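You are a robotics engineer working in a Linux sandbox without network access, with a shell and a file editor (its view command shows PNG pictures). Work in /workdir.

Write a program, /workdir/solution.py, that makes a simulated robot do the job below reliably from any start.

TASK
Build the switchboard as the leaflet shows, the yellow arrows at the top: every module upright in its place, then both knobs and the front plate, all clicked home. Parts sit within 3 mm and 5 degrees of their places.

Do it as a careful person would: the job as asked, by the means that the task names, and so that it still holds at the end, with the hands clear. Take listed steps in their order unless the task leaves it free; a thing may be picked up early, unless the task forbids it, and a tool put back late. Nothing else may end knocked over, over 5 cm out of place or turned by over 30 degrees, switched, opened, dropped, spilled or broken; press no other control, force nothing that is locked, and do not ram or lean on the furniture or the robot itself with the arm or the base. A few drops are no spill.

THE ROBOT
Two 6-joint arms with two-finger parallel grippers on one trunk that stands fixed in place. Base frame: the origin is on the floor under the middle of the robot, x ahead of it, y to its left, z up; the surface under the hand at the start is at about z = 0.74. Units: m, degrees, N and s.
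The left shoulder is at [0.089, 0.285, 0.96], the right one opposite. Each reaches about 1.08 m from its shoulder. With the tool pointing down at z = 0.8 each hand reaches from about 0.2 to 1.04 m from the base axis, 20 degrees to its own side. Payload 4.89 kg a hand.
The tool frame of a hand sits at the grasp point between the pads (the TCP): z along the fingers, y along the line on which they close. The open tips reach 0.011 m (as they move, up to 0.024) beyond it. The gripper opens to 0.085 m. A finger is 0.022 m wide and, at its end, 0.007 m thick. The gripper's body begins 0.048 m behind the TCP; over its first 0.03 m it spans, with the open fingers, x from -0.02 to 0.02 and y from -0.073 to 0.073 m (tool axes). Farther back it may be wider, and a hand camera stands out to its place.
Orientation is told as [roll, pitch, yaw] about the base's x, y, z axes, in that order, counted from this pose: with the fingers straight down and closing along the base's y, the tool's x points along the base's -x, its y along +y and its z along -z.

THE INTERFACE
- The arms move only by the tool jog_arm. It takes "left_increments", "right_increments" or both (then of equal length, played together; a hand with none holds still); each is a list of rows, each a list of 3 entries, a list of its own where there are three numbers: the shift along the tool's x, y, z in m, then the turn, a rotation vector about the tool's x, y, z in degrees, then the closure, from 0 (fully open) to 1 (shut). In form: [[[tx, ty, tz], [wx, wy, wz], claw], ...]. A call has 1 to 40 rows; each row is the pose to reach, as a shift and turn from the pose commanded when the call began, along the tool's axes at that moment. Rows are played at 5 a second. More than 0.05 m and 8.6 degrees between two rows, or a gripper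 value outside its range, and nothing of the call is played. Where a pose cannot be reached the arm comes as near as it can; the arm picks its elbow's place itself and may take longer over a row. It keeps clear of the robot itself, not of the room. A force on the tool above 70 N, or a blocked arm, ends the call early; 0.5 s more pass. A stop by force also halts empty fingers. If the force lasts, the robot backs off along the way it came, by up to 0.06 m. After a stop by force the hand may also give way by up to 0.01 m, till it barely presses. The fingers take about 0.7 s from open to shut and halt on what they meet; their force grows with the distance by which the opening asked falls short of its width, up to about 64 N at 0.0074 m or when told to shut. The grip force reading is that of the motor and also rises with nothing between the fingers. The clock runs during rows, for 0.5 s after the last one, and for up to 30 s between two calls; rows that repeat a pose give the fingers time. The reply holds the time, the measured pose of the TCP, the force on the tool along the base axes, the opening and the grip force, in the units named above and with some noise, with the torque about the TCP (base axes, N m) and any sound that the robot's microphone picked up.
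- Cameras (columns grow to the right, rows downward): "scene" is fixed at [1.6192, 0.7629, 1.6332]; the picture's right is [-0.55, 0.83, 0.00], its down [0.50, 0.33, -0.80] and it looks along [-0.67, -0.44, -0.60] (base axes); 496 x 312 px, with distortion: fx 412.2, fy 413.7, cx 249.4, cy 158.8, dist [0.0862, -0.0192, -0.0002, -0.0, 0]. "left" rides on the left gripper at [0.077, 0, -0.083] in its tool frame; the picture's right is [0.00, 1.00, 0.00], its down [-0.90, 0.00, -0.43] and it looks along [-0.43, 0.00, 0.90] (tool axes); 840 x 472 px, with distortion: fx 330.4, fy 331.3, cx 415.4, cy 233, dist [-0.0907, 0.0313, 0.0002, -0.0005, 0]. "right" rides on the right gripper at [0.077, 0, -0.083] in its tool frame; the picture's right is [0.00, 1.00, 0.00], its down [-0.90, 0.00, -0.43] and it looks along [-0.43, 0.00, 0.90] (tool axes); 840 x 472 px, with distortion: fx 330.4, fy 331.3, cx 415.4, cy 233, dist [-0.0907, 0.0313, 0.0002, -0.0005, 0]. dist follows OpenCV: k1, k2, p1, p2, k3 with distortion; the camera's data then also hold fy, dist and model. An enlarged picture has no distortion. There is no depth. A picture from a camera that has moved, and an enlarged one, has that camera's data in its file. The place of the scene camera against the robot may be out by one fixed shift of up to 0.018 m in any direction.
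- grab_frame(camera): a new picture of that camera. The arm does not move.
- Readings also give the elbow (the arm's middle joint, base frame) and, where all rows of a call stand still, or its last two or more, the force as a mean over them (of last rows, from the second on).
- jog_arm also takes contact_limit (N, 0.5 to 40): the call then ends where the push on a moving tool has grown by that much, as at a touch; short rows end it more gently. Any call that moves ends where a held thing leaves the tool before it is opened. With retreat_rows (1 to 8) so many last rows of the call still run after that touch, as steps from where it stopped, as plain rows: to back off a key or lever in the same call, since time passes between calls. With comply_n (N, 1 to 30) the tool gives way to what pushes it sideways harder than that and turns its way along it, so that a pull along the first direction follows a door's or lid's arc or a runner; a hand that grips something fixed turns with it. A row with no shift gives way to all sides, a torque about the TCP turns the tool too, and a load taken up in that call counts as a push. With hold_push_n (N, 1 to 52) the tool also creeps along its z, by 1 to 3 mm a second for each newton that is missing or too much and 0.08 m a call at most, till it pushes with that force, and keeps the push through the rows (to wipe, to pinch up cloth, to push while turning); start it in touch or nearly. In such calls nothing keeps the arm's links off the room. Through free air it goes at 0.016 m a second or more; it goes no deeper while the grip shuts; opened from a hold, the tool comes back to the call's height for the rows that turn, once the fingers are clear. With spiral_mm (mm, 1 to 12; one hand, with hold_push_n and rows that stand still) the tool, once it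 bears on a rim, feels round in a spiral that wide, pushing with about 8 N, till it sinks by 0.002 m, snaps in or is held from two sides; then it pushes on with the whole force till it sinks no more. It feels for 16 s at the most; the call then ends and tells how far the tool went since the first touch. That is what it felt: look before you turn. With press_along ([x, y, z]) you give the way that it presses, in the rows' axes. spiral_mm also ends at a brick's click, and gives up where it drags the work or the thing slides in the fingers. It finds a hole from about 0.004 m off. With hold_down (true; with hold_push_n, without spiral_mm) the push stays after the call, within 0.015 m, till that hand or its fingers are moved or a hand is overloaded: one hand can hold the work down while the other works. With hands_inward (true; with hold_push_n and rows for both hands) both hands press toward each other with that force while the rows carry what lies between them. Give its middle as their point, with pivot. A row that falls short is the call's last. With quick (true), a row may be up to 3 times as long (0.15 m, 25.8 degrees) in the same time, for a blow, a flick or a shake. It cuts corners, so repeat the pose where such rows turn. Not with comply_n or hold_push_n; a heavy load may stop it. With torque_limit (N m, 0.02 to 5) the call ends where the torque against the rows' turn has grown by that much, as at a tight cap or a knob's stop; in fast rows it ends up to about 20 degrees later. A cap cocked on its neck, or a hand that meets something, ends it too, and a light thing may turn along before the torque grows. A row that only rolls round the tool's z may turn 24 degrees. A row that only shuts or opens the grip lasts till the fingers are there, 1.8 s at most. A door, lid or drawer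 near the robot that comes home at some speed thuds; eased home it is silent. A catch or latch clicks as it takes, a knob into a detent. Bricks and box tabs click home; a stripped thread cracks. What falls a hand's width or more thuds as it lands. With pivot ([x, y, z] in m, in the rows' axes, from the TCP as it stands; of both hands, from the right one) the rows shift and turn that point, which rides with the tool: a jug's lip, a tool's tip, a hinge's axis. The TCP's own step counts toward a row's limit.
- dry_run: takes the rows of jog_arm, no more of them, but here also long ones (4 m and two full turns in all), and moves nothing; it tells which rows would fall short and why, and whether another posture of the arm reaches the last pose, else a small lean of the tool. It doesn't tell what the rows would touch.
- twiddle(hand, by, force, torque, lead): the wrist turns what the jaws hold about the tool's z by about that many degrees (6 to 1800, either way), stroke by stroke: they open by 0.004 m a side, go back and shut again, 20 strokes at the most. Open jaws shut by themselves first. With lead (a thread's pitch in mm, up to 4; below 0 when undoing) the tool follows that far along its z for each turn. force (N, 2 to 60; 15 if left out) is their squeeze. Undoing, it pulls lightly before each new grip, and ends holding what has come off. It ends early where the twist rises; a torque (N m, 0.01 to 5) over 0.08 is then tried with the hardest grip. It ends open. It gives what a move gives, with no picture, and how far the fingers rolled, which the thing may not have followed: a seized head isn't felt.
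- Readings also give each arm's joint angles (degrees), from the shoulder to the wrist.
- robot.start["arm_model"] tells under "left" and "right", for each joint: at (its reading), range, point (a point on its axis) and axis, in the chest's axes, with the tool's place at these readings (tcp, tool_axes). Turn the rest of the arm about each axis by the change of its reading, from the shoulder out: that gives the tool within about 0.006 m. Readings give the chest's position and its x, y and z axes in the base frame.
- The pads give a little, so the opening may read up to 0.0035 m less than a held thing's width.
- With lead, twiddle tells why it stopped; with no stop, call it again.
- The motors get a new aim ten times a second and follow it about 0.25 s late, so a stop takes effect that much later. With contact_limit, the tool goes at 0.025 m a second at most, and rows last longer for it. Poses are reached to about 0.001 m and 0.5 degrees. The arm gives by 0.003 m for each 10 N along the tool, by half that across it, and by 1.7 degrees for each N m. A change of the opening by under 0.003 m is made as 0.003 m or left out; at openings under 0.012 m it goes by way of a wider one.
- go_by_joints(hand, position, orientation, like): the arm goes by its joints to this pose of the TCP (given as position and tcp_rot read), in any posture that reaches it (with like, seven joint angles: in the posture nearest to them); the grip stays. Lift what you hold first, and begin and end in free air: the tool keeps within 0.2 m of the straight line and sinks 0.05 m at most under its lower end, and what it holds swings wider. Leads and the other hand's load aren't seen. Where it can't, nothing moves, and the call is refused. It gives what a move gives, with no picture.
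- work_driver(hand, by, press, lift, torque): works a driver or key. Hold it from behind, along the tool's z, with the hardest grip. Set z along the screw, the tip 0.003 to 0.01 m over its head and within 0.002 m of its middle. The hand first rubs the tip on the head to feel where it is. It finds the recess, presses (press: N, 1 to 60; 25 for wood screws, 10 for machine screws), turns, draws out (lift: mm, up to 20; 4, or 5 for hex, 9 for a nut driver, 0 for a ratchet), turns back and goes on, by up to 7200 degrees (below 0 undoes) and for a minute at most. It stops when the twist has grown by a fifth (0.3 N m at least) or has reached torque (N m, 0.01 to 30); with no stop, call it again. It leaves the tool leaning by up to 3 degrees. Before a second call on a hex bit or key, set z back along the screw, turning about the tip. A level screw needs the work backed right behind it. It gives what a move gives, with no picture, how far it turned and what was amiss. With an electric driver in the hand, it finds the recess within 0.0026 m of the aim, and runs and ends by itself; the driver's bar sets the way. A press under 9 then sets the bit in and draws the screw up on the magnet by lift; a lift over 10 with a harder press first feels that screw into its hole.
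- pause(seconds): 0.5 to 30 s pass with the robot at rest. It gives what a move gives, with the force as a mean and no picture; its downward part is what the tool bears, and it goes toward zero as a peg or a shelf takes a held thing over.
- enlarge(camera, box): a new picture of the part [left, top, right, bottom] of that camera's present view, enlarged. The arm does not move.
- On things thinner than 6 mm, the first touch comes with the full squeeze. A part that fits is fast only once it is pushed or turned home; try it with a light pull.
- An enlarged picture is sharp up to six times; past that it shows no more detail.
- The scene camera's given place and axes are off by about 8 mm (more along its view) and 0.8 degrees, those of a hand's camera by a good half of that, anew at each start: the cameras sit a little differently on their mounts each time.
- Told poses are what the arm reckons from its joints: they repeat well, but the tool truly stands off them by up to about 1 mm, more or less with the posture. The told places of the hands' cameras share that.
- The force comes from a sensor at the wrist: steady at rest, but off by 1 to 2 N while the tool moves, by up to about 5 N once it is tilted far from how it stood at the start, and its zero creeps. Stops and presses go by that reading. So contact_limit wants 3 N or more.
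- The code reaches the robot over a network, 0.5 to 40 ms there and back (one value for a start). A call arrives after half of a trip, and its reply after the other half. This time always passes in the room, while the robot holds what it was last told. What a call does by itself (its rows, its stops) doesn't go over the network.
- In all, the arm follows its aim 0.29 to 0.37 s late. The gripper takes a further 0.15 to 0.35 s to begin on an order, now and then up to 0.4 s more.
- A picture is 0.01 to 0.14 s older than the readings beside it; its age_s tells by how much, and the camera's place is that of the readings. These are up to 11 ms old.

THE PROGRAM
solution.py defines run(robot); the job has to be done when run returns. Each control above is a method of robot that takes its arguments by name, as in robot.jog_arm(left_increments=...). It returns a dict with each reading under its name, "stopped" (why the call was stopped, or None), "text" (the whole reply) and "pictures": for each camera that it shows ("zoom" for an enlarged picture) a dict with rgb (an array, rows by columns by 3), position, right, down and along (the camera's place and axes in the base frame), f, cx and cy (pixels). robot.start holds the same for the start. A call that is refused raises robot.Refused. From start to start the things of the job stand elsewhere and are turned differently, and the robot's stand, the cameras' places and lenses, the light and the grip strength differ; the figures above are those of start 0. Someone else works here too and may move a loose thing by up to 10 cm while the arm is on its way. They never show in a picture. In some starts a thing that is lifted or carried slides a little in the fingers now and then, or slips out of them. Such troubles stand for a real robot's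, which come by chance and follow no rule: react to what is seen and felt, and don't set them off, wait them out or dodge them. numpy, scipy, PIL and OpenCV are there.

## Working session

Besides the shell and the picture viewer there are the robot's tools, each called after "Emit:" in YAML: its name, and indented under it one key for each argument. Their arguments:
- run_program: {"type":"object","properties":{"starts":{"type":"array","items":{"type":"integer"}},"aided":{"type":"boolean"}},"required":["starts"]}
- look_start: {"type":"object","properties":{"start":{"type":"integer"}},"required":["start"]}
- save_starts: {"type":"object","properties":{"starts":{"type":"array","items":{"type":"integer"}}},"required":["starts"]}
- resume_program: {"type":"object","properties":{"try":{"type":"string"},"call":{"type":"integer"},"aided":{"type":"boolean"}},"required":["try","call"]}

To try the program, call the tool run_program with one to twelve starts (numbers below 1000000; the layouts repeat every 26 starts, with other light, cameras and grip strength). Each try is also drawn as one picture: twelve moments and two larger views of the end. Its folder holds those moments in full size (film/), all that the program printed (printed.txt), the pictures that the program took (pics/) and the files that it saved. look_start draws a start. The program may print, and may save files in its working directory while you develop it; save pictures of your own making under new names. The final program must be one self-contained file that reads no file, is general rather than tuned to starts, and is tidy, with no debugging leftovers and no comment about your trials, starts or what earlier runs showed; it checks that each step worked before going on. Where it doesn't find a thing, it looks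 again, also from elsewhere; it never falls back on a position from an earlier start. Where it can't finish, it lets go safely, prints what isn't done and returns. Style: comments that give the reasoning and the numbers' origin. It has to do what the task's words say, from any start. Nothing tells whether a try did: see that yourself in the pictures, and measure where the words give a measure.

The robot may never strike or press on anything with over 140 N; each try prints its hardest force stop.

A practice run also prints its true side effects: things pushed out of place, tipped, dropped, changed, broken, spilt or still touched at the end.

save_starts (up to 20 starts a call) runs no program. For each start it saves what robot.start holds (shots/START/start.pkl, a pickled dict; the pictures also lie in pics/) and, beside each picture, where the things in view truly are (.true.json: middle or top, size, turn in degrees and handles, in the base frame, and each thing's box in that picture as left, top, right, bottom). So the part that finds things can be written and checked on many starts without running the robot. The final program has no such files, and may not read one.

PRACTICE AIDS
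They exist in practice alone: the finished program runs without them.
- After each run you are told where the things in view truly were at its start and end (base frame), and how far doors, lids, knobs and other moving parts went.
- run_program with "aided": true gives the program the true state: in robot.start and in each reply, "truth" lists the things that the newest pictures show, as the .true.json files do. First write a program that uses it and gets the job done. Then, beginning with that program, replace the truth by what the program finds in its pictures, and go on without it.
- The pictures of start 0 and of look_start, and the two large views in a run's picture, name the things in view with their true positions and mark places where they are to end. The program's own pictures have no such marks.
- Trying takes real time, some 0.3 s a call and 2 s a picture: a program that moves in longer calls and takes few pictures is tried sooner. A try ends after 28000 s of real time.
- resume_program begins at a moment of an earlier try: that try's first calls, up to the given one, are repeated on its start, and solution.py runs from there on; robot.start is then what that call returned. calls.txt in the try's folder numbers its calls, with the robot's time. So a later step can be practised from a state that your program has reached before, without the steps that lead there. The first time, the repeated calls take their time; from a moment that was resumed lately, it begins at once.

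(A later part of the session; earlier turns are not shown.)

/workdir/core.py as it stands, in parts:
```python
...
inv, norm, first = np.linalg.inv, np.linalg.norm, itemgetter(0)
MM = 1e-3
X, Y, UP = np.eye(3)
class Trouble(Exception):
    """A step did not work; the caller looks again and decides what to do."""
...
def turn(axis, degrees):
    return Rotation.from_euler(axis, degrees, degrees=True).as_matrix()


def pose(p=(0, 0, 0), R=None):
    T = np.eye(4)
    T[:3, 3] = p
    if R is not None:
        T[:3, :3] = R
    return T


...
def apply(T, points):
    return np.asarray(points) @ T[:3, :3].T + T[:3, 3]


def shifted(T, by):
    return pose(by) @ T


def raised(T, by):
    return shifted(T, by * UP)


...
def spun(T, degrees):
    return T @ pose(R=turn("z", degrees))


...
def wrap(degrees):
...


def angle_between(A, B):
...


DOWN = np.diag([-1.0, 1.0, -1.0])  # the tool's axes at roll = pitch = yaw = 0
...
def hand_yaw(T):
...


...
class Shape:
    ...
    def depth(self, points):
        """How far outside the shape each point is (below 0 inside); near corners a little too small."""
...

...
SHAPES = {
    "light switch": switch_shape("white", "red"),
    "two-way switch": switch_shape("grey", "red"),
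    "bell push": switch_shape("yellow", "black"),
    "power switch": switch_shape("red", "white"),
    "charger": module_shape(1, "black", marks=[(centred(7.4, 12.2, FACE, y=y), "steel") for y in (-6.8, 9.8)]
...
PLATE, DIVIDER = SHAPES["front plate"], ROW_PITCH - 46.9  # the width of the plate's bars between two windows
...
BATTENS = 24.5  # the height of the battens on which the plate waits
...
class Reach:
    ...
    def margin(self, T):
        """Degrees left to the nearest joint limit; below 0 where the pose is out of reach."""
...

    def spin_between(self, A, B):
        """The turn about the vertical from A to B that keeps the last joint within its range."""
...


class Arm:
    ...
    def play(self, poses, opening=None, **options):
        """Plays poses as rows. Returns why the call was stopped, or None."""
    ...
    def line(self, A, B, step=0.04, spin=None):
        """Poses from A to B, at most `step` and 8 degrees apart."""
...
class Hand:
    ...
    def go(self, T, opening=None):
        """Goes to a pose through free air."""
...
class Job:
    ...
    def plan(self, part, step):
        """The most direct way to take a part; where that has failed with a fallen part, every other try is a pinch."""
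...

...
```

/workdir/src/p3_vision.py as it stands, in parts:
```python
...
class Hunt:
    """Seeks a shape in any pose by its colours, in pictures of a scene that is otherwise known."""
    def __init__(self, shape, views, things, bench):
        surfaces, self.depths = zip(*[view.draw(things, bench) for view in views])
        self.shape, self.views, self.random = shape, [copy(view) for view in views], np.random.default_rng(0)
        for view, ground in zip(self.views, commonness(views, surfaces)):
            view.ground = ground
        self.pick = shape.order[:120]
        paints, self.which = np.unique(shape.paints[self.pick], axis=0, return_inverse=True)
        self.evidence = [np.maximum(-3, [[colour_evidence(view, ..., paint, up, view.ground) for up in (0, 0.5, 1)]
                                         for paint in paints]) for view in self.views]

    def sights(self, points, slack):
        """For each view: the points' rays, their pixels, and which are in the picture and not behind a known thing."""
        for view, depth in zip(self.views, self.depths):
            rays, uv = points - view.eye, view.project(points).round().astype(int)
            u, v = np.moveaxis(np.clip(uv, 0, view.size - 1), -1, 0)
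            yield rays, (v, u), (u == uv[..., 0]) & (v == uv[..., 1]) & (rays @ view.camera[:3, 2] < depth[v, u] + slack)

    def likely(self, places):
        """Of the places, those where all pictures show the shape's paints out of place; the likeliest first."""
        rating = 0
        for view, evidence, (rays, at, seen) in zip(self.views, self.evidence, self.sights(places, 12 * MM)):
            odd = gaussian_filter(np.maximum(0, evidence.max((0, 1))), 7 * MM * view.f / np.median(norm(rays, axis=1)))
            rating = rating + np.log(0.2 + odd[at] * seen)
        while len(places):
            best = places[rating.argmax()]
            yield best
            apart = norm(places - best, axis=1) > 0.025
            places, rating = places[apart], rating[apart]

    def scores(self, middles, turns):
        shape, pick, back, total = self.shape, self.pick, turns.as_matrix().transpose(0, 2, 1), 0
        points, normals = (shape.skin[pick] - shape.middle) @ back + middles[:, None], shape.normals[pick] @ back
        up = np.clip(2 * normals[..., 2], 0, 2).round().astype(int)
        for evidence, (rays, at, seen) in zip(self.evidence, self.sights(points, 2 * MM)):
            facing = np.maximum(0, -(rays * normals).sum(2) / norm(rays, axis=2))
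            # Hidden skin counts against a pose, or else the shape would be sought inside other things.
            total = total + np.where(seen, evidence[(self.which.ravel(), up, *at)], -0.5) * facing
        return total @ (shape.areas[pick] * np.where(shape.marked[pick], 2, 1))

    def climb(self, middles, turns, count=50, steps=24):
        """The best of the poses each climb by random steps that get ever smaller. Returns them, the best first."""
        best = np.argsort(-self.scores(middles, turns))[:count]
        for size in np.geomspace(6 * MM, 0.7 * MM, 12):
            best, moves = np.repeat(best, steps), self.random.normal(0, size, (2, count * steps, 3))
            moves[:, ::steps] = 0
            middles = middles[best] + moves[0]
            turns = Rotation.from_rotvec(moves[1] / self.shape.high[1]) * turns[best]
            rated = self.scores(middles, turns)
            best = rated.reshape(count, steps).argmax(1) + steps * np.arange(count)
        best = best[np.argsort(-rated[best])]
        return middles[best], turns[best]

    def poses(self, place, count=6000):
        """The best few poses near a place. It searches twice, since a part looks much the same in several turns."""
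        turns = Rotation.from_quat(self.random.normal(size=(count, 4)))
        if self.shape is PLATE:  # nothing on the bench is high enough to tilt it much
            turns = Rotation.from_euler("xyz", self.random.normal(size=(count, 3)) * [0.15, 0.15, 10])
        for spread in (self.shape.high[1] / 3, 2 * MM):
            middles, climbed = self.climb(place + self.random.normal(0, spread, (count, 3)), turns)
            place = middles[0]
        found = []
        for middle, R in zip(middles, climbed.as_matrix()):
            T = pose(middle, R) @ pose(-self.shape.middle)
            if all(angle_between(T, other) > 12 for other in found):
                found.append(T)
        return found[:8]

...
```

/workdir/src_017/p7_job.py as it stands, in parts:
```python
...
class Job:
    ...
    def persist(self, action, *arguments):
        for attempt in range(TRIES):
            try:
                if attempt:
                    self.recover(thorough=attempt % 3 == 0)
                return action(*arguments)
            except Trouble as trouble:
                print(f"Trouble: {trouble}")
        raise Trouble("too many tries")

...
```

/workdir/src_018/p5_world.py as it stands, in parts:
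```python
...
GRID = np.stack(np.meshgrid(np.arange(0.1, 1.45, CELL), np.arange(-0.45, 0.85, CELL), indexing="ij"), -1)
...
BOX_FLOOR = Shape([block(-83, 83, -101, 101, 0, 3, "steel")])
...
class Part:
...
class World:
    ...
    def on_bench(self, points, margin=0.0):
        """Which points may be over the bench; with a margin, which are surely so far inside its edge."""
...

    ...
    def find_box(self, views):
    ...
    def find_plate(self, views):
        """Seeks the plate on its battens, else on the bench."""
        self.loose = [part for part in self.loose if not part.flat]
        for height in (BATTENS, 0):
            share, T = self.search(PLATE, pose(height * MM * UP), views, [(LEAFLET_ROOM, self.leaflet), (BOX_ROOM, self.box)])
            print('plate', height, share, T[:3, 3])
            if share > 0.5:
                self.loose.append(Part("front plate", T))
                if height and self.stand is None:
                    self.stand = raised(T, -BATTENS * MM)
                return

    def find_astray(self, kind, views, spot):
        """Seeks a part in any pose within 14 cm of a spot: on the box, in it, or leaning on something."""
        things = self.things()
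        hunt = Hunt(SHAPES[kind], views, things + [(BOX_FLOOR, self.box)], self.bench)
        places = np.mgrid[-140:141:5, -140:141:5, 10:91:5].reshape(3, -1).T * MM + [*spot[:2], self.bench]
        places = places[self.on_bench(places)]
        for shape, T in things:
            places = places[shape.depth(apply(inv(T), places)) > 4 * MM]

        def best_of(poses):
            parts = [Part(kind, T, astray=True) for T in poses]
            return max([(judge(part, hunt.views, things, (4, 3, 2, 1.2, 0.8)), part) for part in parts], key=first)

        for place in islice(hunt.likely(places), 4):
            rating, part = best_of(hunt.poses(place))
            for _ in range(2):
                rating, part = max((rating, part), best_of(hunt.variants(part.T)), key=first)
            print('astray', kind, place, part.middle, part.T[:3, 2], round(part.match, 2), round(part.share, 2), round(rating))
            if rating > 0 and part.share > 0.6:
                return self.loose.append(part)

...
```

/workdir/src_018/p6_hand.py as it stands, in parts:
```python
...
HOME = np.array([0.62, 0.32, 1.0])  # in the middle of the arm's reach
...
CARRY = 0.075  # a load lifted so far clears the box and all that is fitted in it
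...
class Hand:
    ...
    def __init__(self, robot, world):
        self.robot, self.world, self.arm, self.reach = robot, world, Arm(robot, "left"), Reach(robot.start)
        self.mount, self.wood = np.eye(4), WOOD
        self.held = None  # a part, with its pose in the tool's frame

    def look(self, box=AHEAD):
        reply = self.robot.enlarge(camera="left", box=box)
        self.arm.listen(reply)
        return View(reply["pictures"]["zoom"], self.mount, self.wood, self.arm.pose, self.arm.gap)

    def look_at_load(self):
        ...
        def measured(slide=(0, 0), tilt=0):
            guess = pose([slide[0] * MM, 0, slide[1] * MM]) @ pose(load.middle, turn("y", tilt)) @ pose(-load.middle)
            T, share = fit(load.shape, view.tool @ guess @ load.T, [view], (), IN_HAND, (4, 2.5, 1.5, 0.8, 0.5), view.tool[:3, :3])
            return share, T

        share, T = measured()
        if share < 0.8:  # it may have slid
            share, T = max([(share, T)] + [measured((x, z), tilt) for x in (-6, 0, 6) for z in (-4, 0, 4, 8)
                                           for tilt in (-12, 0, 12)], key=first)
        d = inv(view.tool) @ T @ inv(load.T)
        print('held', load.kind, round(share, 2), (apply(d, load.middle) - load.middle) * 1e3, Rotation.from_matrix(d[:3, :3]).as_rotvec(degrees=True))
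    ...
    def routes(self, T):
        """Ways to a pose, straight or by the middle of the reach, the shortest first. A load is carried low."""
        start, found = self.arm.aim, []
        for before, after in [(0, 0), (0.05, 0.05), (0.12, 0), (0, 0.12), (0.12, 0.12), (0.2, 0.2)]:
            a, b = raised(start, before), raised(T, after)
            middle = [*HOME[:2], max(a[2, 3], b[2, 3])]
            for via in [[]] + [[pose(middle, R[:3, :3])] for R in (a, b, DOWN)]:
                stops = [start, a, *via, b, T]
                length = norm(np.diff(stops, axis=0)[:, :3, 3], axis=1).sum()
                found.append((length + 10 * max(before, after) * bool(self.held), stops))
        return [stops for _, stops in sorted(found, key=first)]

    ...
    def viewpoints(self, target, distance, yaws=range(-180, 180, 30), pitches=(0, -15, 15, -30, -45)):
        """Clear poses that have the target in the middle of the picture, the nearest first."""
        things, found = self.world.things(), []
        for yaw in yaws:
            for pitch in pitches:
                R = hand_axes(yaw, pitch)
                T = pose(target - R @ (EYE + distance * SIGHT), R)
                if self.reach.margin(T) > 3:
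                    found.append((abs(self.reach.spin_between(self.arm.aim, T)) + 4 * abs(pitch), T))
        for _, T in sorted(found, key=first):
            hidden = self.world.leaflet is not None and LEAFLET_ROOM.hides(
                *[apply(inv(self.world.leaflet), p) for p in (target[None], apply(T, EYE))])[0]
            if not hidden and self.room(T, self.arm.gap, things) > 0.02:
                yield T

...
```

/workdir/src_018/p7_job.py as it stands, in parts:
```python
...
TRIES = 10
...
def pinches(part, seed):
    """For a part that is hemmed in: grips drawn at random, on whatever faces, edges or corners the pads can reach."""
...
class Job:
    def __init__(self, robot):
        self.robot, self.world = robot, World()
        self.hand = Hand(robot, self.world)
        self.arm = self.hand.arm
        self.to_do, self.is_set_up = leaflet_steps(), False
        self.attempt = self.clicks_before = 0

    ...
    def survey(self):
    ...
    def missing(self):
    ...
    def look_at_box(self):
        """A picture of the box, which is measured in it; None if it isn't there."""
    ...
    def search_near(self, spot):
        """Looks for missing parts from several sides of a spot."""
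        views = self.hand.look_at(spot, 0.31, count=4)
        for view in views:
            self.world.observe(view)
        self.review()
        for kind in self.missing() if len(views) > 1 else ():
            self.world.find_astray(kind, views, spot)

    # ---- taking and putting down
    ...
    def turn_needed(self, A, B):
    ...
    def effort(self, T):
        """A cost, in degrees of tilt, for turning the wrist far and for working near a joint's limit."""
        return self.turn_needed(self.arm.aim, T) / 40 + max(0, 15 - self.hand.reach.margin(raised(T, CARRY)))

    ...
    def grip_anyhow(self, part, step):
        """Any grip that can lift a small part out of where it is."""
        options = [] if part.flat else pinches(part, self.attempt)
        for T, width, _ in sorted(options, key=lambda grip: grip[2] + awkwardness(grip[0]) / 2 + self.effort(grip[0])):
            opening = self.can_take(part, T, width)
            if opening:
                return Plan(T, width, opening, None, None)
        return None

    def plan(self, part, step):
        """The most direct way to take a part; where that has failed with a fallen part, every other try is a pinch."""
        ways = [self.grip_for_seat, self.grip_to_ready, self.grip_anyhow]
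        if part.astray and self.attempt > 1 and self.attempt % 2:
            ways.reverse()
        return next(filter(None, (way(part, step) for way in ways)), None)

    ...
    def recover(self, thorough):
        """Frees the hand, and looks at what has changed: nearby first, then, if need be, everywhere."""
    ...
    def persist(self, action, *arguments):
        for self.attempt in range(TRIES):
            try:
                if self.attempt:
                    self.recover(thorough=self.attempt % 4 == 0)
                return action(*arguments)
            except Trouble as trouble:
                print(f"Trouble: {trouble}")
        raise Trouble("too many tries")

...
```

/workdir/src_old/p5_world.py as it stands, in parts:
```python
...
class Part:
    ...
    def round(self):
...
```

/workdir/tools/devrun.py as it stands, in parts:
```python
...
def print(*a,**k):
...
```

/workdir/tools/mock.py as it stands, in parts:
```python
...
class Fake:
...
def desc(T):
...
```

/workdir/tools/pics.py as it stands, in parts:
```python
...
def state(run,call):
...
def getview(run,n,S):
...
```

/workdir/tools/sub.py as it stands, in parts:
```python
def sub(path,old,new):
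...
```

View /workdir/view/a.png

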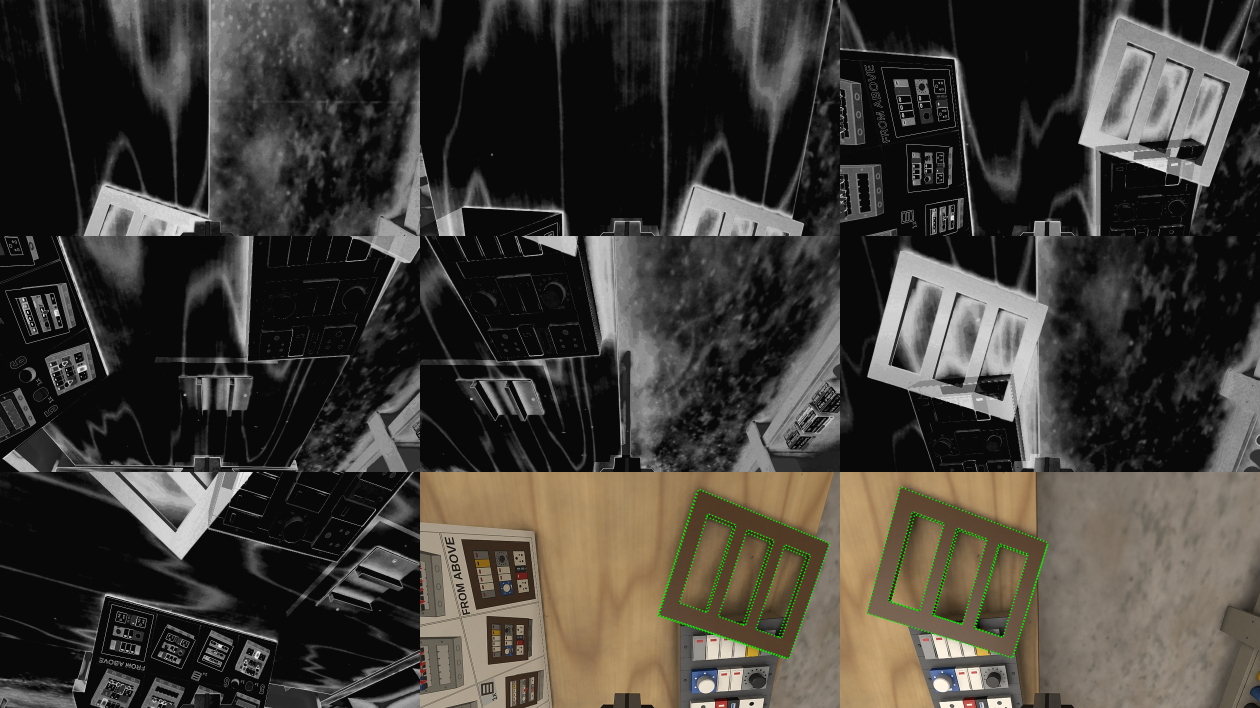

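```bash
cd /workdir && python3 - <<'E'
import re,glob,numpy as np
rows=[]
for f in sorted(glob.glob('runs/01[68]_start*/log.txt')):
    n=0
    for l in open(f):
        if l.startswith('  #'): n=int(l.split()[0][1:])
        if l.startswith('held'):
            m=re.match(r'held (.*) ([\d.]+) \[(.*)\] \[(.*)\]',l)
            d=np.array(m[3].split(),float); r=np.array(m[4].split(),float)
            rows.append((f[5:-8],n,m[1],float(m[2]),d,r))
print(len(rows))
for r in rows:
    if r[3]<0.68 or abs(r[5]).max()>5 or abs(r[4]).max()>4.5: print(r[0],r[1],r[2],r[3],r[4].round(1),r[5].round(1))
E
```

```text
404
016_start1 423 five-pin insert 0.98 [ 0.4 -0.   4.7] [0.  0.6 0. ]
016_start11 173 light switch 0.71 [-0.3 -0.1 11. ] [  0.  -16.6  -0.1]
016_start12 96 light switch 0.72 [-2.2 -0.3  8.2] [-0.1 15.1 -0.1]
016_start12 108 light switch 0.73 [-3.7 -0.3  7.5] [ 0.   2.4 -0.3]
016_start12 114 light switch 0.85 [ 2.9 -0.7 -5.8] [-0.1 -1.9 -0.1]
016_start12 298 charger 0.73 [ 1.6 -0.2 -5.3] [ 0.  -3.3 -0.2]
016_start12 379 black knob 0.66 [ 1.4 -0.2 -2.3] [-0.  10.6 -0. ]
016_start12 391 black knob 0.66 [ 0.6 -0.3 -2.7] [-0.  -9.2 -0. ]
016_start5 99 bell push 0.82 [4.4 0.1 3.8] [ 0.1 16.8 -0.3]
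016_start7 244 charger 0.85 [4.4 0.  4.3] [ 0.  16.4 -0. ]
018_start21 279 charger 0.76 [-4.8 -0.1  5.1] [-0.1 -6.5  0.3]
018_start22 222 light switch 0.85 [-2.4 -0.   3.2] [ 0.   6.5 -0.1]
018_start22 294 charger 0.86 [ 5.  -0.   1.4] [-0.1 15.9  0.2]
018_start23 320 charger 0.8 [ 3.5 -0.   4.7] [-0.  18.2  0. ]
```

```bash
cd /workdir && for a in 018_start23:320 018_start22:294 016_start5:99 016_start7:244 016_start11:173 016_start12:96; do r=${a%:*}; n=${a#*:}; echo "-- $a"; awk -v n=$n '/^  #/{k=substr($1,2)+0} k>=n-4 && k<=n+14 && !/^  #/' runs/$r/log.txt | cut -c1-140; done; cd tools; python3 pics.py 018_start23 3 0.55 320 018_start22:294 016_start5:99 016_start7:244 016_start11:173 016_start12:96
```

```text
-- 018_start23:320
took charger [0.6429 0.2149 0.7508] 0.0448 33.4 48
held charger 0.8 [ 3.4976 -0.019   4.7201] [-0.0134 18.2174  0.026 ]
put -3.509695246156741
took charger [0.6389 0.2122 0.7565] 0.0448 33.0 0
held charger 0.91 [-0.1373  0.217   0.8955] [ 0.0602  0.1099 -0.2084]
box [0.9  0.98] [ 0.3874 -0.7931] -0.18
settled 0 [0.0551 0.3567 0.0241] [-0.0099  0.1625]
proud 0.40740939219274797
-- 018_start22:294
took charger [0.7603 0.2951 0.7506] 0.0451 44.5 48
held charger 0.86 [ 4.9911 -0.0298  1.3583] [-0.0528 15.924   0.1568]
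put -3.225740339716121
took charger [0.764  0.3007 0.7563] 0.0449 44.0 0
held charger 0.88 [-0.3886 -0.1167  0.776 ] [-0.048   0.4971 -0.0076]
box [0.92 0.98] [ 0.4399 -0.0463] -0.0
settled 0 [-0.1265  0.1331 -0.0535] [-0.3141  0.2649]
proud 0.5295388226422837
-- 016_start5:99
took bell push [0.5556 0.0496 0.7507] 0.0448 31.7 48
held bell push 0.82 [4.3692 0.0999 3.7732] [ 0.1082 16.8408 -0.2824]
put -3.6751555680600845
took bell push [0.5591 0.0529 0.7577] 0.0448 36.2 0
held bell push 0.95 [0.233  0.2027 0.1004] [0.0082 0.0015 0.1058]
box [0.94 0.98] [0.8555 0.259 ] 0.15
settled 1 [ 0.3605  0.2165 -0.2086] [-0.7144 -0.393 ]
-- 016_start7:244
took charger [0.5225 0.0144 0.7504] 0.0449 35.9 48
held charger 0.85 [4.3534 0.0298 4.2929] [ 0.0187 16.3751 -0.0379]
put -3.283147216303739
took charger [0.5184 0.0118 0.7561] 0.0449 39.8 0
held charger 0.94 [-0.5177 -0.5011  0.2392] [-0.1262  1.1813  0.2734]
box [0.91 0.99] [ 1.0972 -0.5619] -0.14
settled 0 [-0.1183  0.3209 -0.1629] [-0.115  -0.3952]
proud 1.164754579141225
-- 016_start11:173
took light switch [0.7906 0.1554 0.7505] 0.0451 38.6 0
held light switch 0.71 [-0.2815 -0.0781 11.0396] [  0.0043 -16.5632  -0.0873]
put 0.14372732899481377
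took light switch [0.7909 0.1554 0.7505] 0.0449 37.8 29
held light switch 0.9 [-0.3163  0.1729  2.1674] [-0.0312  4.1144  0.0645]
put -0.988661422718029
-- 016_start12:96
took light switch [0.741  0.0108 0.7517] 0.0448 35.3 29
held light switch 0.72 [-2.1535 -0.2639  8.1804] [-0.0758 15.1145 -0.1166]
put -5.008254324810668
took light switch [0.6455 0.037  0.7588] 0.0448 35.2 0
held light switch 0.73 [-3.6666 -0.3134  7.5185] [ 0.0089  2.4356 -0.2849]
box [0.87 0.95] [-0.3359  1.4769] 0.08
settled 1 [ 0.0843 -0.3629  0.01  ] [-0.5455  0.0387]
```

View /workdir/view/a.png

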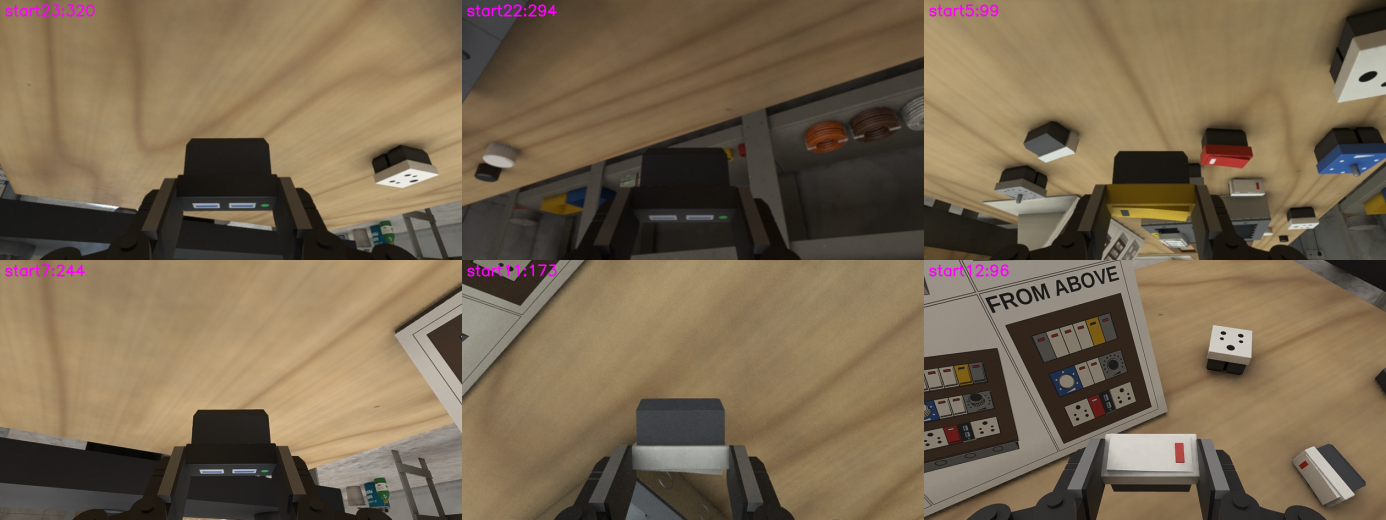

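```bash
cd /workdir/tools && python3 - <<'E'
from sub import sub
# load measurement
sub('p6_hand.py','''            return share, T

        share, T = measured()
        if share < 0.8:  # it may have slid
            share, T = max([(share, T)] + [measured((x, z), tilt) for x in (-6, 0, 6) for z in (-4, 0, 4, 8)
                                           for tilt in (-12, 0, 12)], key=first)
''','''            # A face that is seen squarely looks much the same when tilted, so a tilt has to explain clearly more.
            return share - angle_between(T, view.tool @ load.T) / 100, share, T

        best = measured()
        if best[1] < 0.8:  # it may have slid
            best = max([best] + [measured((x, z), tilt) for x in (-6, 0, 6) for z in (-4, 0, 4, 8) for tilt in (-12, 0, 12)],
                       key=first)
        _, share, T = best
''')
# other sides
sub('p6_hand.py','''        self.held = None  # a part, with its pose in the tool's frame
''','''        self.held = None  # a part, with its pose in the tool's frame
        self.attempt = 0  # how often the present step has failed

    def wrong_side(self, T):
        """After repeated failures the hand is to come from another side each time; by how many degrees T doesn't."""
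        return abs(wrap(hand_yaw(T) - 137.5 * self.attempt)) if self.attempt > 1 else 0
''')
sub('p6_hand.py','''found.append((abs(self.reach.spin_between(self.arm.aim, T)) + 4 * abs(pitch), T))''',
 '''found.append((abs(self.reach.spin_between(self.arm.aim, T)) + 4 * abs(pitch) + 2 * self.wrong_side(T), T))''')
sub('p7_job.py','''        return self.turn_needed(self.arm.aim, T) / 40 + max(0, 15 - self.hand.reach.margin(raised(T, CARRY)))''',
'''        near_limit = max(0, 15 - self.hand.reach.margin(raised(T, CARRY)))
        return self.turn_needed(self.arm.aim, T) / 40 + near_limit + self.hand.wrong_side(T) / 8''')
sub('p7_job.py','self.attempt = self.clicks_before = 0','self.clicks_before = 0')
sub('p7_job.py','pinches(part, self.attempt)','pinches(part, self.hand.attempt)')
sub('p7_job.py','part.astray and self.attempt > 1 and self.attempt % 2','part.astray and self.hand.attempt > 1 and self.hand.attempt % 2')
sub('p7_job.py','''        for self.attempt in range(TRIES):
            try:
                if self.attempt:
                    self.recover(thorough=self.attempt % 4 == 0)''','''        for attempt in range(TRIES):
            self.hand.attempt = attempt
            try:
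                if attempt:
                    self.recover(thorough=attempt % 4 == 0)''')
# routes
sub('p6_hand.py','''        """Ways to a pose, straight or by the middle of the reach, the shortest first. A load is carried low."""
        start, found = self.arm.aim, []
''','''        """Ways to a pose, straight or by the middle of the reach, the shortest first.

        A load is carried low and well inside the bench's edge, so that it stays on the bench if it slips.
        """
        start, found = self.arm.aim, []
        hubs = GRID[self.world.on_bench(GRID, 0.13)] if self.held else HOME[None, :2]
        hub = hubs[norm(hubs - HOME[:2], axis=1).argmin()] if len(hubs) else self.world.box[:2, 3]
''')
sub('p6_hand.py','middle = [*HOME[:2], max(a[2, 3], b[2, 3])]','middle = [*hub, max(a[2, 3], b[2, 3])]')
# hunt for the plate
sub('p3_vision.py','''        """For each view: the points' rays, their pixels, and which are in the picture and not behind a known thing."""''',
'''        """For each view: the points' rays, their pixels, which are in the picture, and which not behind a known thing."""''')
sub('p3_vision.py','''            yield rays, (v, u), (u == uv[..., 0]) & (v == uv[..., 1]) & (rays @ view.camera[:3, 2] < depth[v, u] + slack)''',
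'''            yield rays, (v, u), (u == uv[..., 0]) & (v == uv[..., 1]), rays @ view.camera[:3, 2] < depth[v, u] + slack''')
sub('p3_vision.py','''        for view, evidence, (rays, at, seen) in zip(self.views, self.evidence, self.sights(places, 12 * MM)):
            odd = gaussian_filter(np.maximum(0, evidence.max((0, 1))), 7 * MM * view.f / np.median(norm(rays, axis=1)))
            rating = rating + np.log(0.2 + odd[at] * seen)
        while len(places):
            best = places[rating.argmax()]
            yield best
            apart = norm(places - best, axis=1) > 0.025
''','''        for view, evidence, (rays, at, framed, clear) in zip(self.views, self.evidence, self.sights(places, 12 * MM)):
            odd = gaussian_filter(np.maximum(0, evidence.max((0, 1))), self.size / 3 * view.f / np.median(norm(rays, axis=1)))
            rating = rating + np.log(0.2 + odd[at] * framed * clear)
        while len(places):
            best = places[rating.argmax()]
            yield best
            apart = norm(places - best, axis=1) > self.size
''')
sub('p3_vision.py','''        for evidence, (rays, at, seen) in zip(self.evidence, self.sights(points, 2 * MM)):''','''        for evidence, (rays, at, framed, clear) in zip(self.evidence, self.sights(points, 2 * MM)):''')
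sub('p3_vision.py','''np.where(seen, evidence[(self.which.ravel(), up, *at)], -0.5) * facing''','''np.where(clear, evidence[(self.which.ravel(), up, *at)], -0.5) * facing * framed''')
sub('p3_vision.py','''        self.pick = shape.order[:120]
''','''        self.pick, self.size = shape.order[:120], max(shape.high[1], 0.02)  # about half of its length
''')
sub('p3_vision.py','''    def poses(self, place, count=6000):
        """The best few poses near a place. It searches twice, since a part looks much the same in several turns."""
        turns = Rotation.from_quat(self.random.normal(size=(count, 4)))
        if self.shape is PLATE:  # nothing on the bench is high enough to tilt it much
            turns = Rotation.from_euler("xyz", self.random.normal(size=(count, 3)) * [0.15, 0.15, 10])
        for spread in (self.shape.high[1] / 3, 2 * MM):
            middles, climbed = self.climb(place + self.random.normal(0, spread, (count, 3)), turns)
''','''    def poses(self, place):
        """The best few poses near a place. It searches twice, since a part looks much the same in several turns."""
        turns, spreads = Rotation.from_quat(self.random.normal(size=(6000, 4))), [self.size / 3, 2 * MM]
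        if self.shape is PLATE:  # nothing on the bench is high enough to tilt it much
            turns = Rotation.from_euler("xyz", self.random.normal(size=(30000, 3)) * [0.3, 0.3, 10])
            spreads = [[0.05, 0.05, 0.02], 6 * MM]
        for spread in spreads:
            middles, climbed = self.climb(place + self.random.normal(0, spread, (len(turns), 3)), turns)
''')
sub('p3_vision.py','Rotation.from_rotvec(moves[1] / self.shape.high[1])','Rotation.from_rotvec(moves[1] / self.shape.high[1])')
sub('p5_world.py','''    def find_astray(self, kind, views, spot):
        """Seeks a part in any pose within 14 cm of a spot: on the box, in it, or leaning on something."""
        things = self.things()
        hunt = Hunt(SHAPES[kind], views, things + [(BOX_FLOOR, self.box)], self.bench)
        places = np.mgrid[-140:141:5, -140:141:5, 10:91:5].reshape(3, -1).T * MM + [*spot[:2], self.bench]
        places = places[self.on_bench(places)]
''','''    def find_astray(self, kind, views, spot):
        """Seeks a part in any pose: on the box, in it, or leaning on something. A small one, within 14 cm of a spot."""
        things, flat = self.things(), SHAPES[kind] is PLATE
        hunt = Hunt(SHAPES[kind], views, things + [(BOX_FLOOR, self.box)], self.bench)
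        places = np.mgrid[-600:601:15, -600:601:15, 35:81:45] if flat else np.mgrid[-140:141:5, -140:141:5, 10:91:5]
        places = places.reshape(3, -1).T * MM + [*spot[:2], self.bench]
        places = places[self.on_bench(places)]
''')
sub('p5_world.py','''hunt.views, things, (4, 3, 2, 1.2, 0.8)), part)''','''hunt.views, things, (8, 5) * flat + (4, 3, 2, 1.2, 0.8)), part)''')
sub('p5_world.py','''        """Seeks the plate on its battens, else on the bench."""''','''        """Seeks the plate on its battens, else on the bench, else in any pose."""''')
sub('p5_world.py','''                    self.stand = raised(T, -BATTENS * MM)
                return
''','''                    self.stand = raised(T, -BATTENS * MM)
                return
        self.find_astray("front plate", views, self.box[:3, 3])
''')
sub('p7_job.py','''        for kind in self.missing() if len(views) > 1 else ():
            self.world.find_astray(kind, views, spot)''','''        for kind in self.missing() if len(views) > 1 else ():
            if SHAPES[kind] is not PLATE:  # that is too large for such close pictures
                self.world.find_astray(kind, views, spot)''')
E
sed -n '/def recover/,/def persist/p' ../src/p7_job.py
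```

```text
    def recover(self, thorough):
        """Frees the hand, and looks at what has changed: nearby first, then, if need be, everywhere."""
        world, hand = self.world, self.hand
        spot = self.free_hand()
        if not self.is_set_up:
            return
        near, box_seen = hand.look_at(spot, 0.33), self.look_at_box()
        world.loose = [part for part in world.loose if not part.astray]
        if box_seen:
            for view in near:
                world.observe(view)
            if self.missing():
                self.search_near(spot)
        print('recover', bool(box_seen), self.missing())
        if thorough or self.missing() or not box_seen:
            views = self.survey()
            if not box_seen:
                world.find_box(views)
                if not self.look_at_box():
                    raise Trouble("the box isn't to be seen well")
            self.take_stock(views)
            for place in (world.box, world.stand):
                if self.missing() and place is not None:
                    self.search_near(apply(place, 0.03 * UP))

    def persist(self, action, *arguments):
```

```bash
cd /workdir && grep -h "^plate 24.5" runs/01[678]_start*/log.txt | awk '{print $3}' | sort -n | awk '$1>0.33' | head -5; cd tools && python3 - <<'E'
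from sub import sub
sub('p7_job.py','''            views = self.survey()
            if not box_seen:
                world.find_box(views)
''','''            views = self.survey()
            if not box_seen and "front plate" in self.missing():  # it may have fallen onto the box and hide it
                world.find_plate(views)
                box_seen = self.look_at_box()
            if not box_seen:
                world.find_box(views)
''')
sub('p5_world.py','''            if share > 0.5:
                self.loose.append(Part("front plate", T))''','''            if share > 0.65:
                self.loose.append(Part("front plate", T))''')
E
cat > drops.py <<'E'

DROP_KINDS={'fan regulator':0.7,'dimmer':0.7,'five-pin insert':0.6,'light switch':0.03,'two-way switch':0.03,'charger':0.08,'power switch':0.05,'bell push':0.05,'white knob':0.25,'black knob':0.25,'front plate':1.0}
def _rng(J):
    if not hasattr(J,'rng'): J.rng=np.random.default_rng(int(J.world.box[0,3]*1e7)); J.dropped=Counter()
    return J.rng
def _drop(J):
    kind=J.hand.held.kind
    J.arm.play([J.arm.aim],J.arm.gap+0.012); J.hand.held=None; J.arm.play([J.arm.aim])
    raise Trouble(f'TEST DROP {kind}')
_lower=Job.lower_onto
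def lower_onto(J,seat):
    hand,load=J.hand,J.hand.held
    r=_rng(J); n=len(J.to_do)
    if J.dropped[n]<(2 if load.flat else 1):
        J.dropped[n]+=1
        if r.random()<DROP_KINDS[load.kind]:
            S=J.world.box@seat; low=0.053 if not (load.flat or load.round) else 0.045
            u=r.random()
            if u<0.35: S=shifted(spun(S,r.normal(0,4)),[*r.normal(0,0.005,2),low])
            elif load.flat:
                T=raised(S@inv(load.T),low); line=J.arm.line(J.arm.aim,T,0.01,hand.reach.spin_between(J.arm.aim,T))
                S=line[int(len(line)*r.uniform(0.25,0.95))]@load.T
            else:
                p=apply(J.world.box,[r.uniform(-0.09,0.07),r.uniform(-0.09,0.09),0])
                S=spun(S,r.normal(0,20)); S[:2,3]=(p[:2]+S[:2,3]*0.3)/1.3; S=raised(S,low)
            try: hand.go(S@inv(load.T))
            except Trouble: return _lower(J,seat)
            _drop(J)
    return _lower(J,seat)
Job.lower_onto=lower_onto
_put=Job.put_down
def put_down(J,S,*a):
    r=_rng(J); load=J.hand.held
    if load.flat and not J.dropped['carry']:
        J.dropped['carry']+=1
        if r.random()<0.6:
            T=raised(S@inv(load.T),CARRY); line=J.arm.line(J.arm.aim,T,0.01,J.hand.reach.spin_between(J.arm.aim,T))
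            try: J.hand.go(line[int(len(line)*r.uniform(0,0.8))])
            except Trouble: return _put(J,S,*a)
            _drop(J)
    return _put(J,S,*a)
Job.put_down=put_down
E
cd .. && tools/build.sh tools/devrun.py tools/drops.py && cd tools && cat > c4.py <<'E'
from pics import *
import time
run='018_start25'
w,S=state(run,360)
V=[getview(run,n,S) for n in (375,377,379,381,383,385,387)]
t=time.time(); w.find_plate(V); print(time.time()-t,[(p.kind,p.middle) for p in w.loose])
E
python3 c4.py; cat m4.py | head -30
```

```text
0.787621359223301
0.7996357012750456
0.8456375838926175
0.8696088264794383
0.876882776686313
plate 24.5 0.3088942307692308 [0.68035088 0.2604775  0.76436838]
plate 0 0.2587616822429907 [0.67913248 0.25428667 0.73986838]
astray front plate [0.62411897 0.18444965 0.77486838] [0.67941062 0.26133603 0.77811632] [-0.3345567   0.10718032  0.93626075] 1.44 0.86 135539
24.758119821548462 [('front plate', array([0.67941062, 0.26133603, 0.77811632]))]
from mock import *
def loadW(s):
    W=World(); W.top,W.box,W.stand,W.leaflet,L=pickle.load(open(f'/workdir/data/W{s}.pkl','rb')); W.loose=[Part(*p) for p in L]; W.top,W.bare=W.top if isinstance(W.top,tuple) else (W.top,W.top); return W
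if __name__=='__main__':
    for s in map(int,sys.argv[2:]): print('start',s); mock(loadW(s),int(sys.argv[1]))
```

```bash
cd /workdir/tools && cat b6.py | head -30; cat mock.py | head -50
```

```text
from pics import *
from mock import Fake,desc
import time
np.set_printoptions(precision=3,suppress=True,linewidth=200)
def plan(run,call,part=None):
    W,S=state(run,call)
    J=Job(Fake()); J.world=J.hand.world=W; J.arm.aim=J.arm.pose=pose(HOME,DOWN)
    if part: W.loose.append(part)
    part=part or [p for p in W.loose if p.astray][0]
    step=[s for s in J.to_do if s.kind==part.kind][0]
    print(run,part.kind,part.middle,part.T[:3,2])
    for J.attempt in (1,3,5):
        t=time.time(); g=J.plan(part,step)
        c=g and [c for T,w,c in pinches(part,J.attempt) if np.allclose(T,g.T)]
        print('  ',g and (desc(g.T),'roll',np.degrees(np.arcsin(g.T[2,1])).round(),g.width.round(4),g.opening.round(4),apply(inv(part.T),apply(g.T,[0,0,tip_reach(g.width)]))*1e3,g.seat is not None,g.spot is not None,c),round(time.time()-t,1))
plan('017_start13',72); plan('017_start15',136)
plan('017_start20',63,Part('light switch',rested('light switch','face',178,np.array([0.778,0.117,0.743])),True))
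for k,(run,n,kind) in dict(a=('016_start1',272,'five-pin insert'),b=('016_start6',168,'fan regulator'),c=('016_start11',219,'dimmer')).items():
    plan(run,n,Part(kind,np.load(f'/workdir/data/stray_{k}.npy'),True))
"""planner test without vision: a kinematic stand-in for the robot"""
from vis import *
import core,time
np.set_printoptions(precision=3,suppress=True,linewidth=200)
START=pickle.load(open('/workdir/shots/0/start.pkl','rb'))
class Fake:
    start=START
def desc(T):
    return f"[{T[0,3]:.3f} {T[1,3]:.3f} {T[2,3]:.3f} yaw {hand_yaw(T):.0f} pitch {np.degrees(np.arcsin(T[2,0])):.0f}]"
def mock(W,verbose=True):
    J=Job(Fake()); J.world=W; J.hand.world=W; A=J.arm; H=J.hand
    A.aim=A.pose=pose(HOME,DOWN); A.rows=0
    def play(poses,opening=None,**o):
        if opening is not None: A.opening=A.gap=opening
        A.rows+=len(poses)
        worst=min(H.reach.margin(P) for P in poses)
        if worst<-2: print('   OUT OF REACH',round(worst,1),desc(poses[-1]))
        A.aim=A.pose=poses[-1]
    A.play=play
    def approach(part,step):
        g=J.grip_for_seat(part,step) or J.grip_to_ready(part,step)
        if g is None: raise Trouble('no way to take '+part.kind+str(part.middle))
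        return part,g
    J.approach=approach
    def take(part,g):
        T,width,opening=g[:3]
        H.go(backed(T,STAND_OFF),opening); A.move(T); A.gap=width
        if verbose>1 or part.flat or part.round: print('   take',part.kind,part.middle,desc(T),'margin',round(H.reach.margin(T)),('off',apply(inv(part.T),with_tips(T,width)).round(3)) if part.flat else '')
        W.loose.remove(part); part.T=inv(T)@part.T; H.held=part; A.move(raised(T,CARRY))
    def with_tips(T,w): return apply(T,[0,0,tip_reach(w)])
    def put_down(S,slack=0):
        load=H.held; T=S@inv(load.T); H.go(raised(T,CARRY)); A.move(T); H.held=None; load.T=S; W.loose.append(load); A.move(backed(T,STAND_OFF))
        if verbose>1 or load.flat or load.round: print('   put',load.middle,desc(T))
    J.take,J.put_down=take,put_down
    for step in list(J.to_do):
        t=time.time()
        try:
            seat=J.fetch(step); load=H.held; T=W.box@seat@inv(load.T)
            H.go(raised(T,0.053)); A.move(raised(T,0.01)); H.held=None; W.fitted.append(step); A.move(raised(T,0.05))
            if verbose>1 or abs(T[2,0])>0.1 or step.flat: print('   seat',step.kind,desc(T))
            P=H.over(apply(W.box@step.T,[0,0.033,0.008] if step.flat else [0,0,0.016] if step.round else [0,0,0.032]),0 if step.flat or step.round else 0.0396,J.along_rows())
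            if abs(P[2,0])>0.1: print('   press',step.kind,desc(P))
        except Trouble as e:
            print('   TROUBLE',step.kind,e); H.held=None; A.aim=A.pose=pose(HOME,DOWN)
            if step not in W.fitted: W.fitted.append(step)
        if time.time()-t>3: print('   slow',step.kind,round(time.time()-t,1))
    print('   rows',A.rows)
if __name__=='__main__':
  for s in map(int,sys.argv[1:]):
    W,V,S=load_setup(f'/workdir/runs/010_start{s}/S.pkl')
```

```bash
cd /workdir/tools && cat > c5.py <<'E'
from pics import *
from mock import Fake,desc
import time
np.set_printoptions(precision=3,suppress=True,linewidth=200)
W,S=state('018_start25',360)
J=Job(Fake()); J.world=J.hand.world=W; J.arm.aim=J.arm.pose=pose(HOME,DOWN); step=J.to_do[-1]
z=np.array([-0.3345567,0.10718032,0.93626075]); R=Rotation.align_vectors([z],[UP])[0].as_matrix()@turn('z',-18.6)
part=Part('front plate',pose([0.6794,0.2613,0.7781],R)@pose(-PLATE.middle),True); W.loose.append(part)
for J.hand.attempt in (1,2,3):
    t=time.time(); g=J.plan(part,step); print(g and (desc(g.T),g.seat is not None,g.spot is not None and g.spot[:3,3]),time.time()-t)
E
python3 c5.py; python3 m4.py 0 0 3 9 15 21 25 2>&1 | grep -v "take\|put" | head -40
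```

```text
('[0.694 0.291 0.804 yaw -19 pitch -15]', False, array([0.58 , 0.222, 0.74 ])) 0.2536282539367676
('[0.673 0.228 0.803 yaw -19 pitch -15]', False, array([0.58 , 0.222, 0.74 ])) 0.2413942813873291
('[0.673 0.228 0.803 yaw -19 pitch -15]', False, array([0.58 , 0.222, 0.74 ])) 0.24967694282531738
start 0
   seat white knob [0.902 0.241 0.826 yaw 150 pitch 20]
   seat front plate [0.863 0.204 0.814 yaw -0 pitch 0]
   rows 973
start 3
   seat white knob [0.846 0.211 0.827 yaw -1 pitch -10]
   seat black knob [0.756 0.213 0.827 yaw -1 pitch -10]
   seat front plate [0.806 0.245 0.815 yaw -1 pitch 0]
   rows 782
start 9
   seat white knob [0.884 0.250 0.827 yaw 1 pitch -10]
   seat black knob [0.791 0.248 0.827 yaw 1 pitch -20]
   seat front plate [0.844 0.216 0.815 yaw 1 pitch 0]
   rows 960
start 15
   seat five-pin insert [0.931 0.108 0.811 yaw 96 pitch 20]
   press five-pin insert [0.932 0.098 0.829 yaw -84 pitch -20]
   seat power switch [0.927 0.138 0.812 yaw -84 pitch -10]
   press power switch [0.929 0.128 0.828 yaw -84 pitch -10]
   seat charger [0.925 0.160 0.812 yaw -84 pitch -10]
   seat black knob [0.849 0.185 0.827 yaw -9 pitch -20]
   seat front plate [0.828 0.136 0.815 yaw -84 pitch 0]
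   rows 938
start 21
Traceback (most recent call last):
  File "/workdir/tools/m4.py", line 5, in <module>
    for s in map(int,sys.argv[2:]): print('start',s); mock(loadW(s),int(sys.argv[1]))
                                                           ~~~~~^^^
  File "/workdir/tools/m4.py", line 3, in loadW
    W=World(); W.top,W.box,W.stand,W.leaflet,L=pickle.load(open(f'/workdir/data/W{s}.pkl','rb')); W.loose=[Part(*p) for p in L]; W.top,W.bare=W.top if isinstance(W.top,tuple) else (W.top,W.top); return W
                                                           ~~~~^^^^^^^^^^^^^^^^^^^^^^^^^^^^^^^^
FileNotFoundError: [Errno 2] No such file or directory: '/workdir/data/W21.pkl'
```

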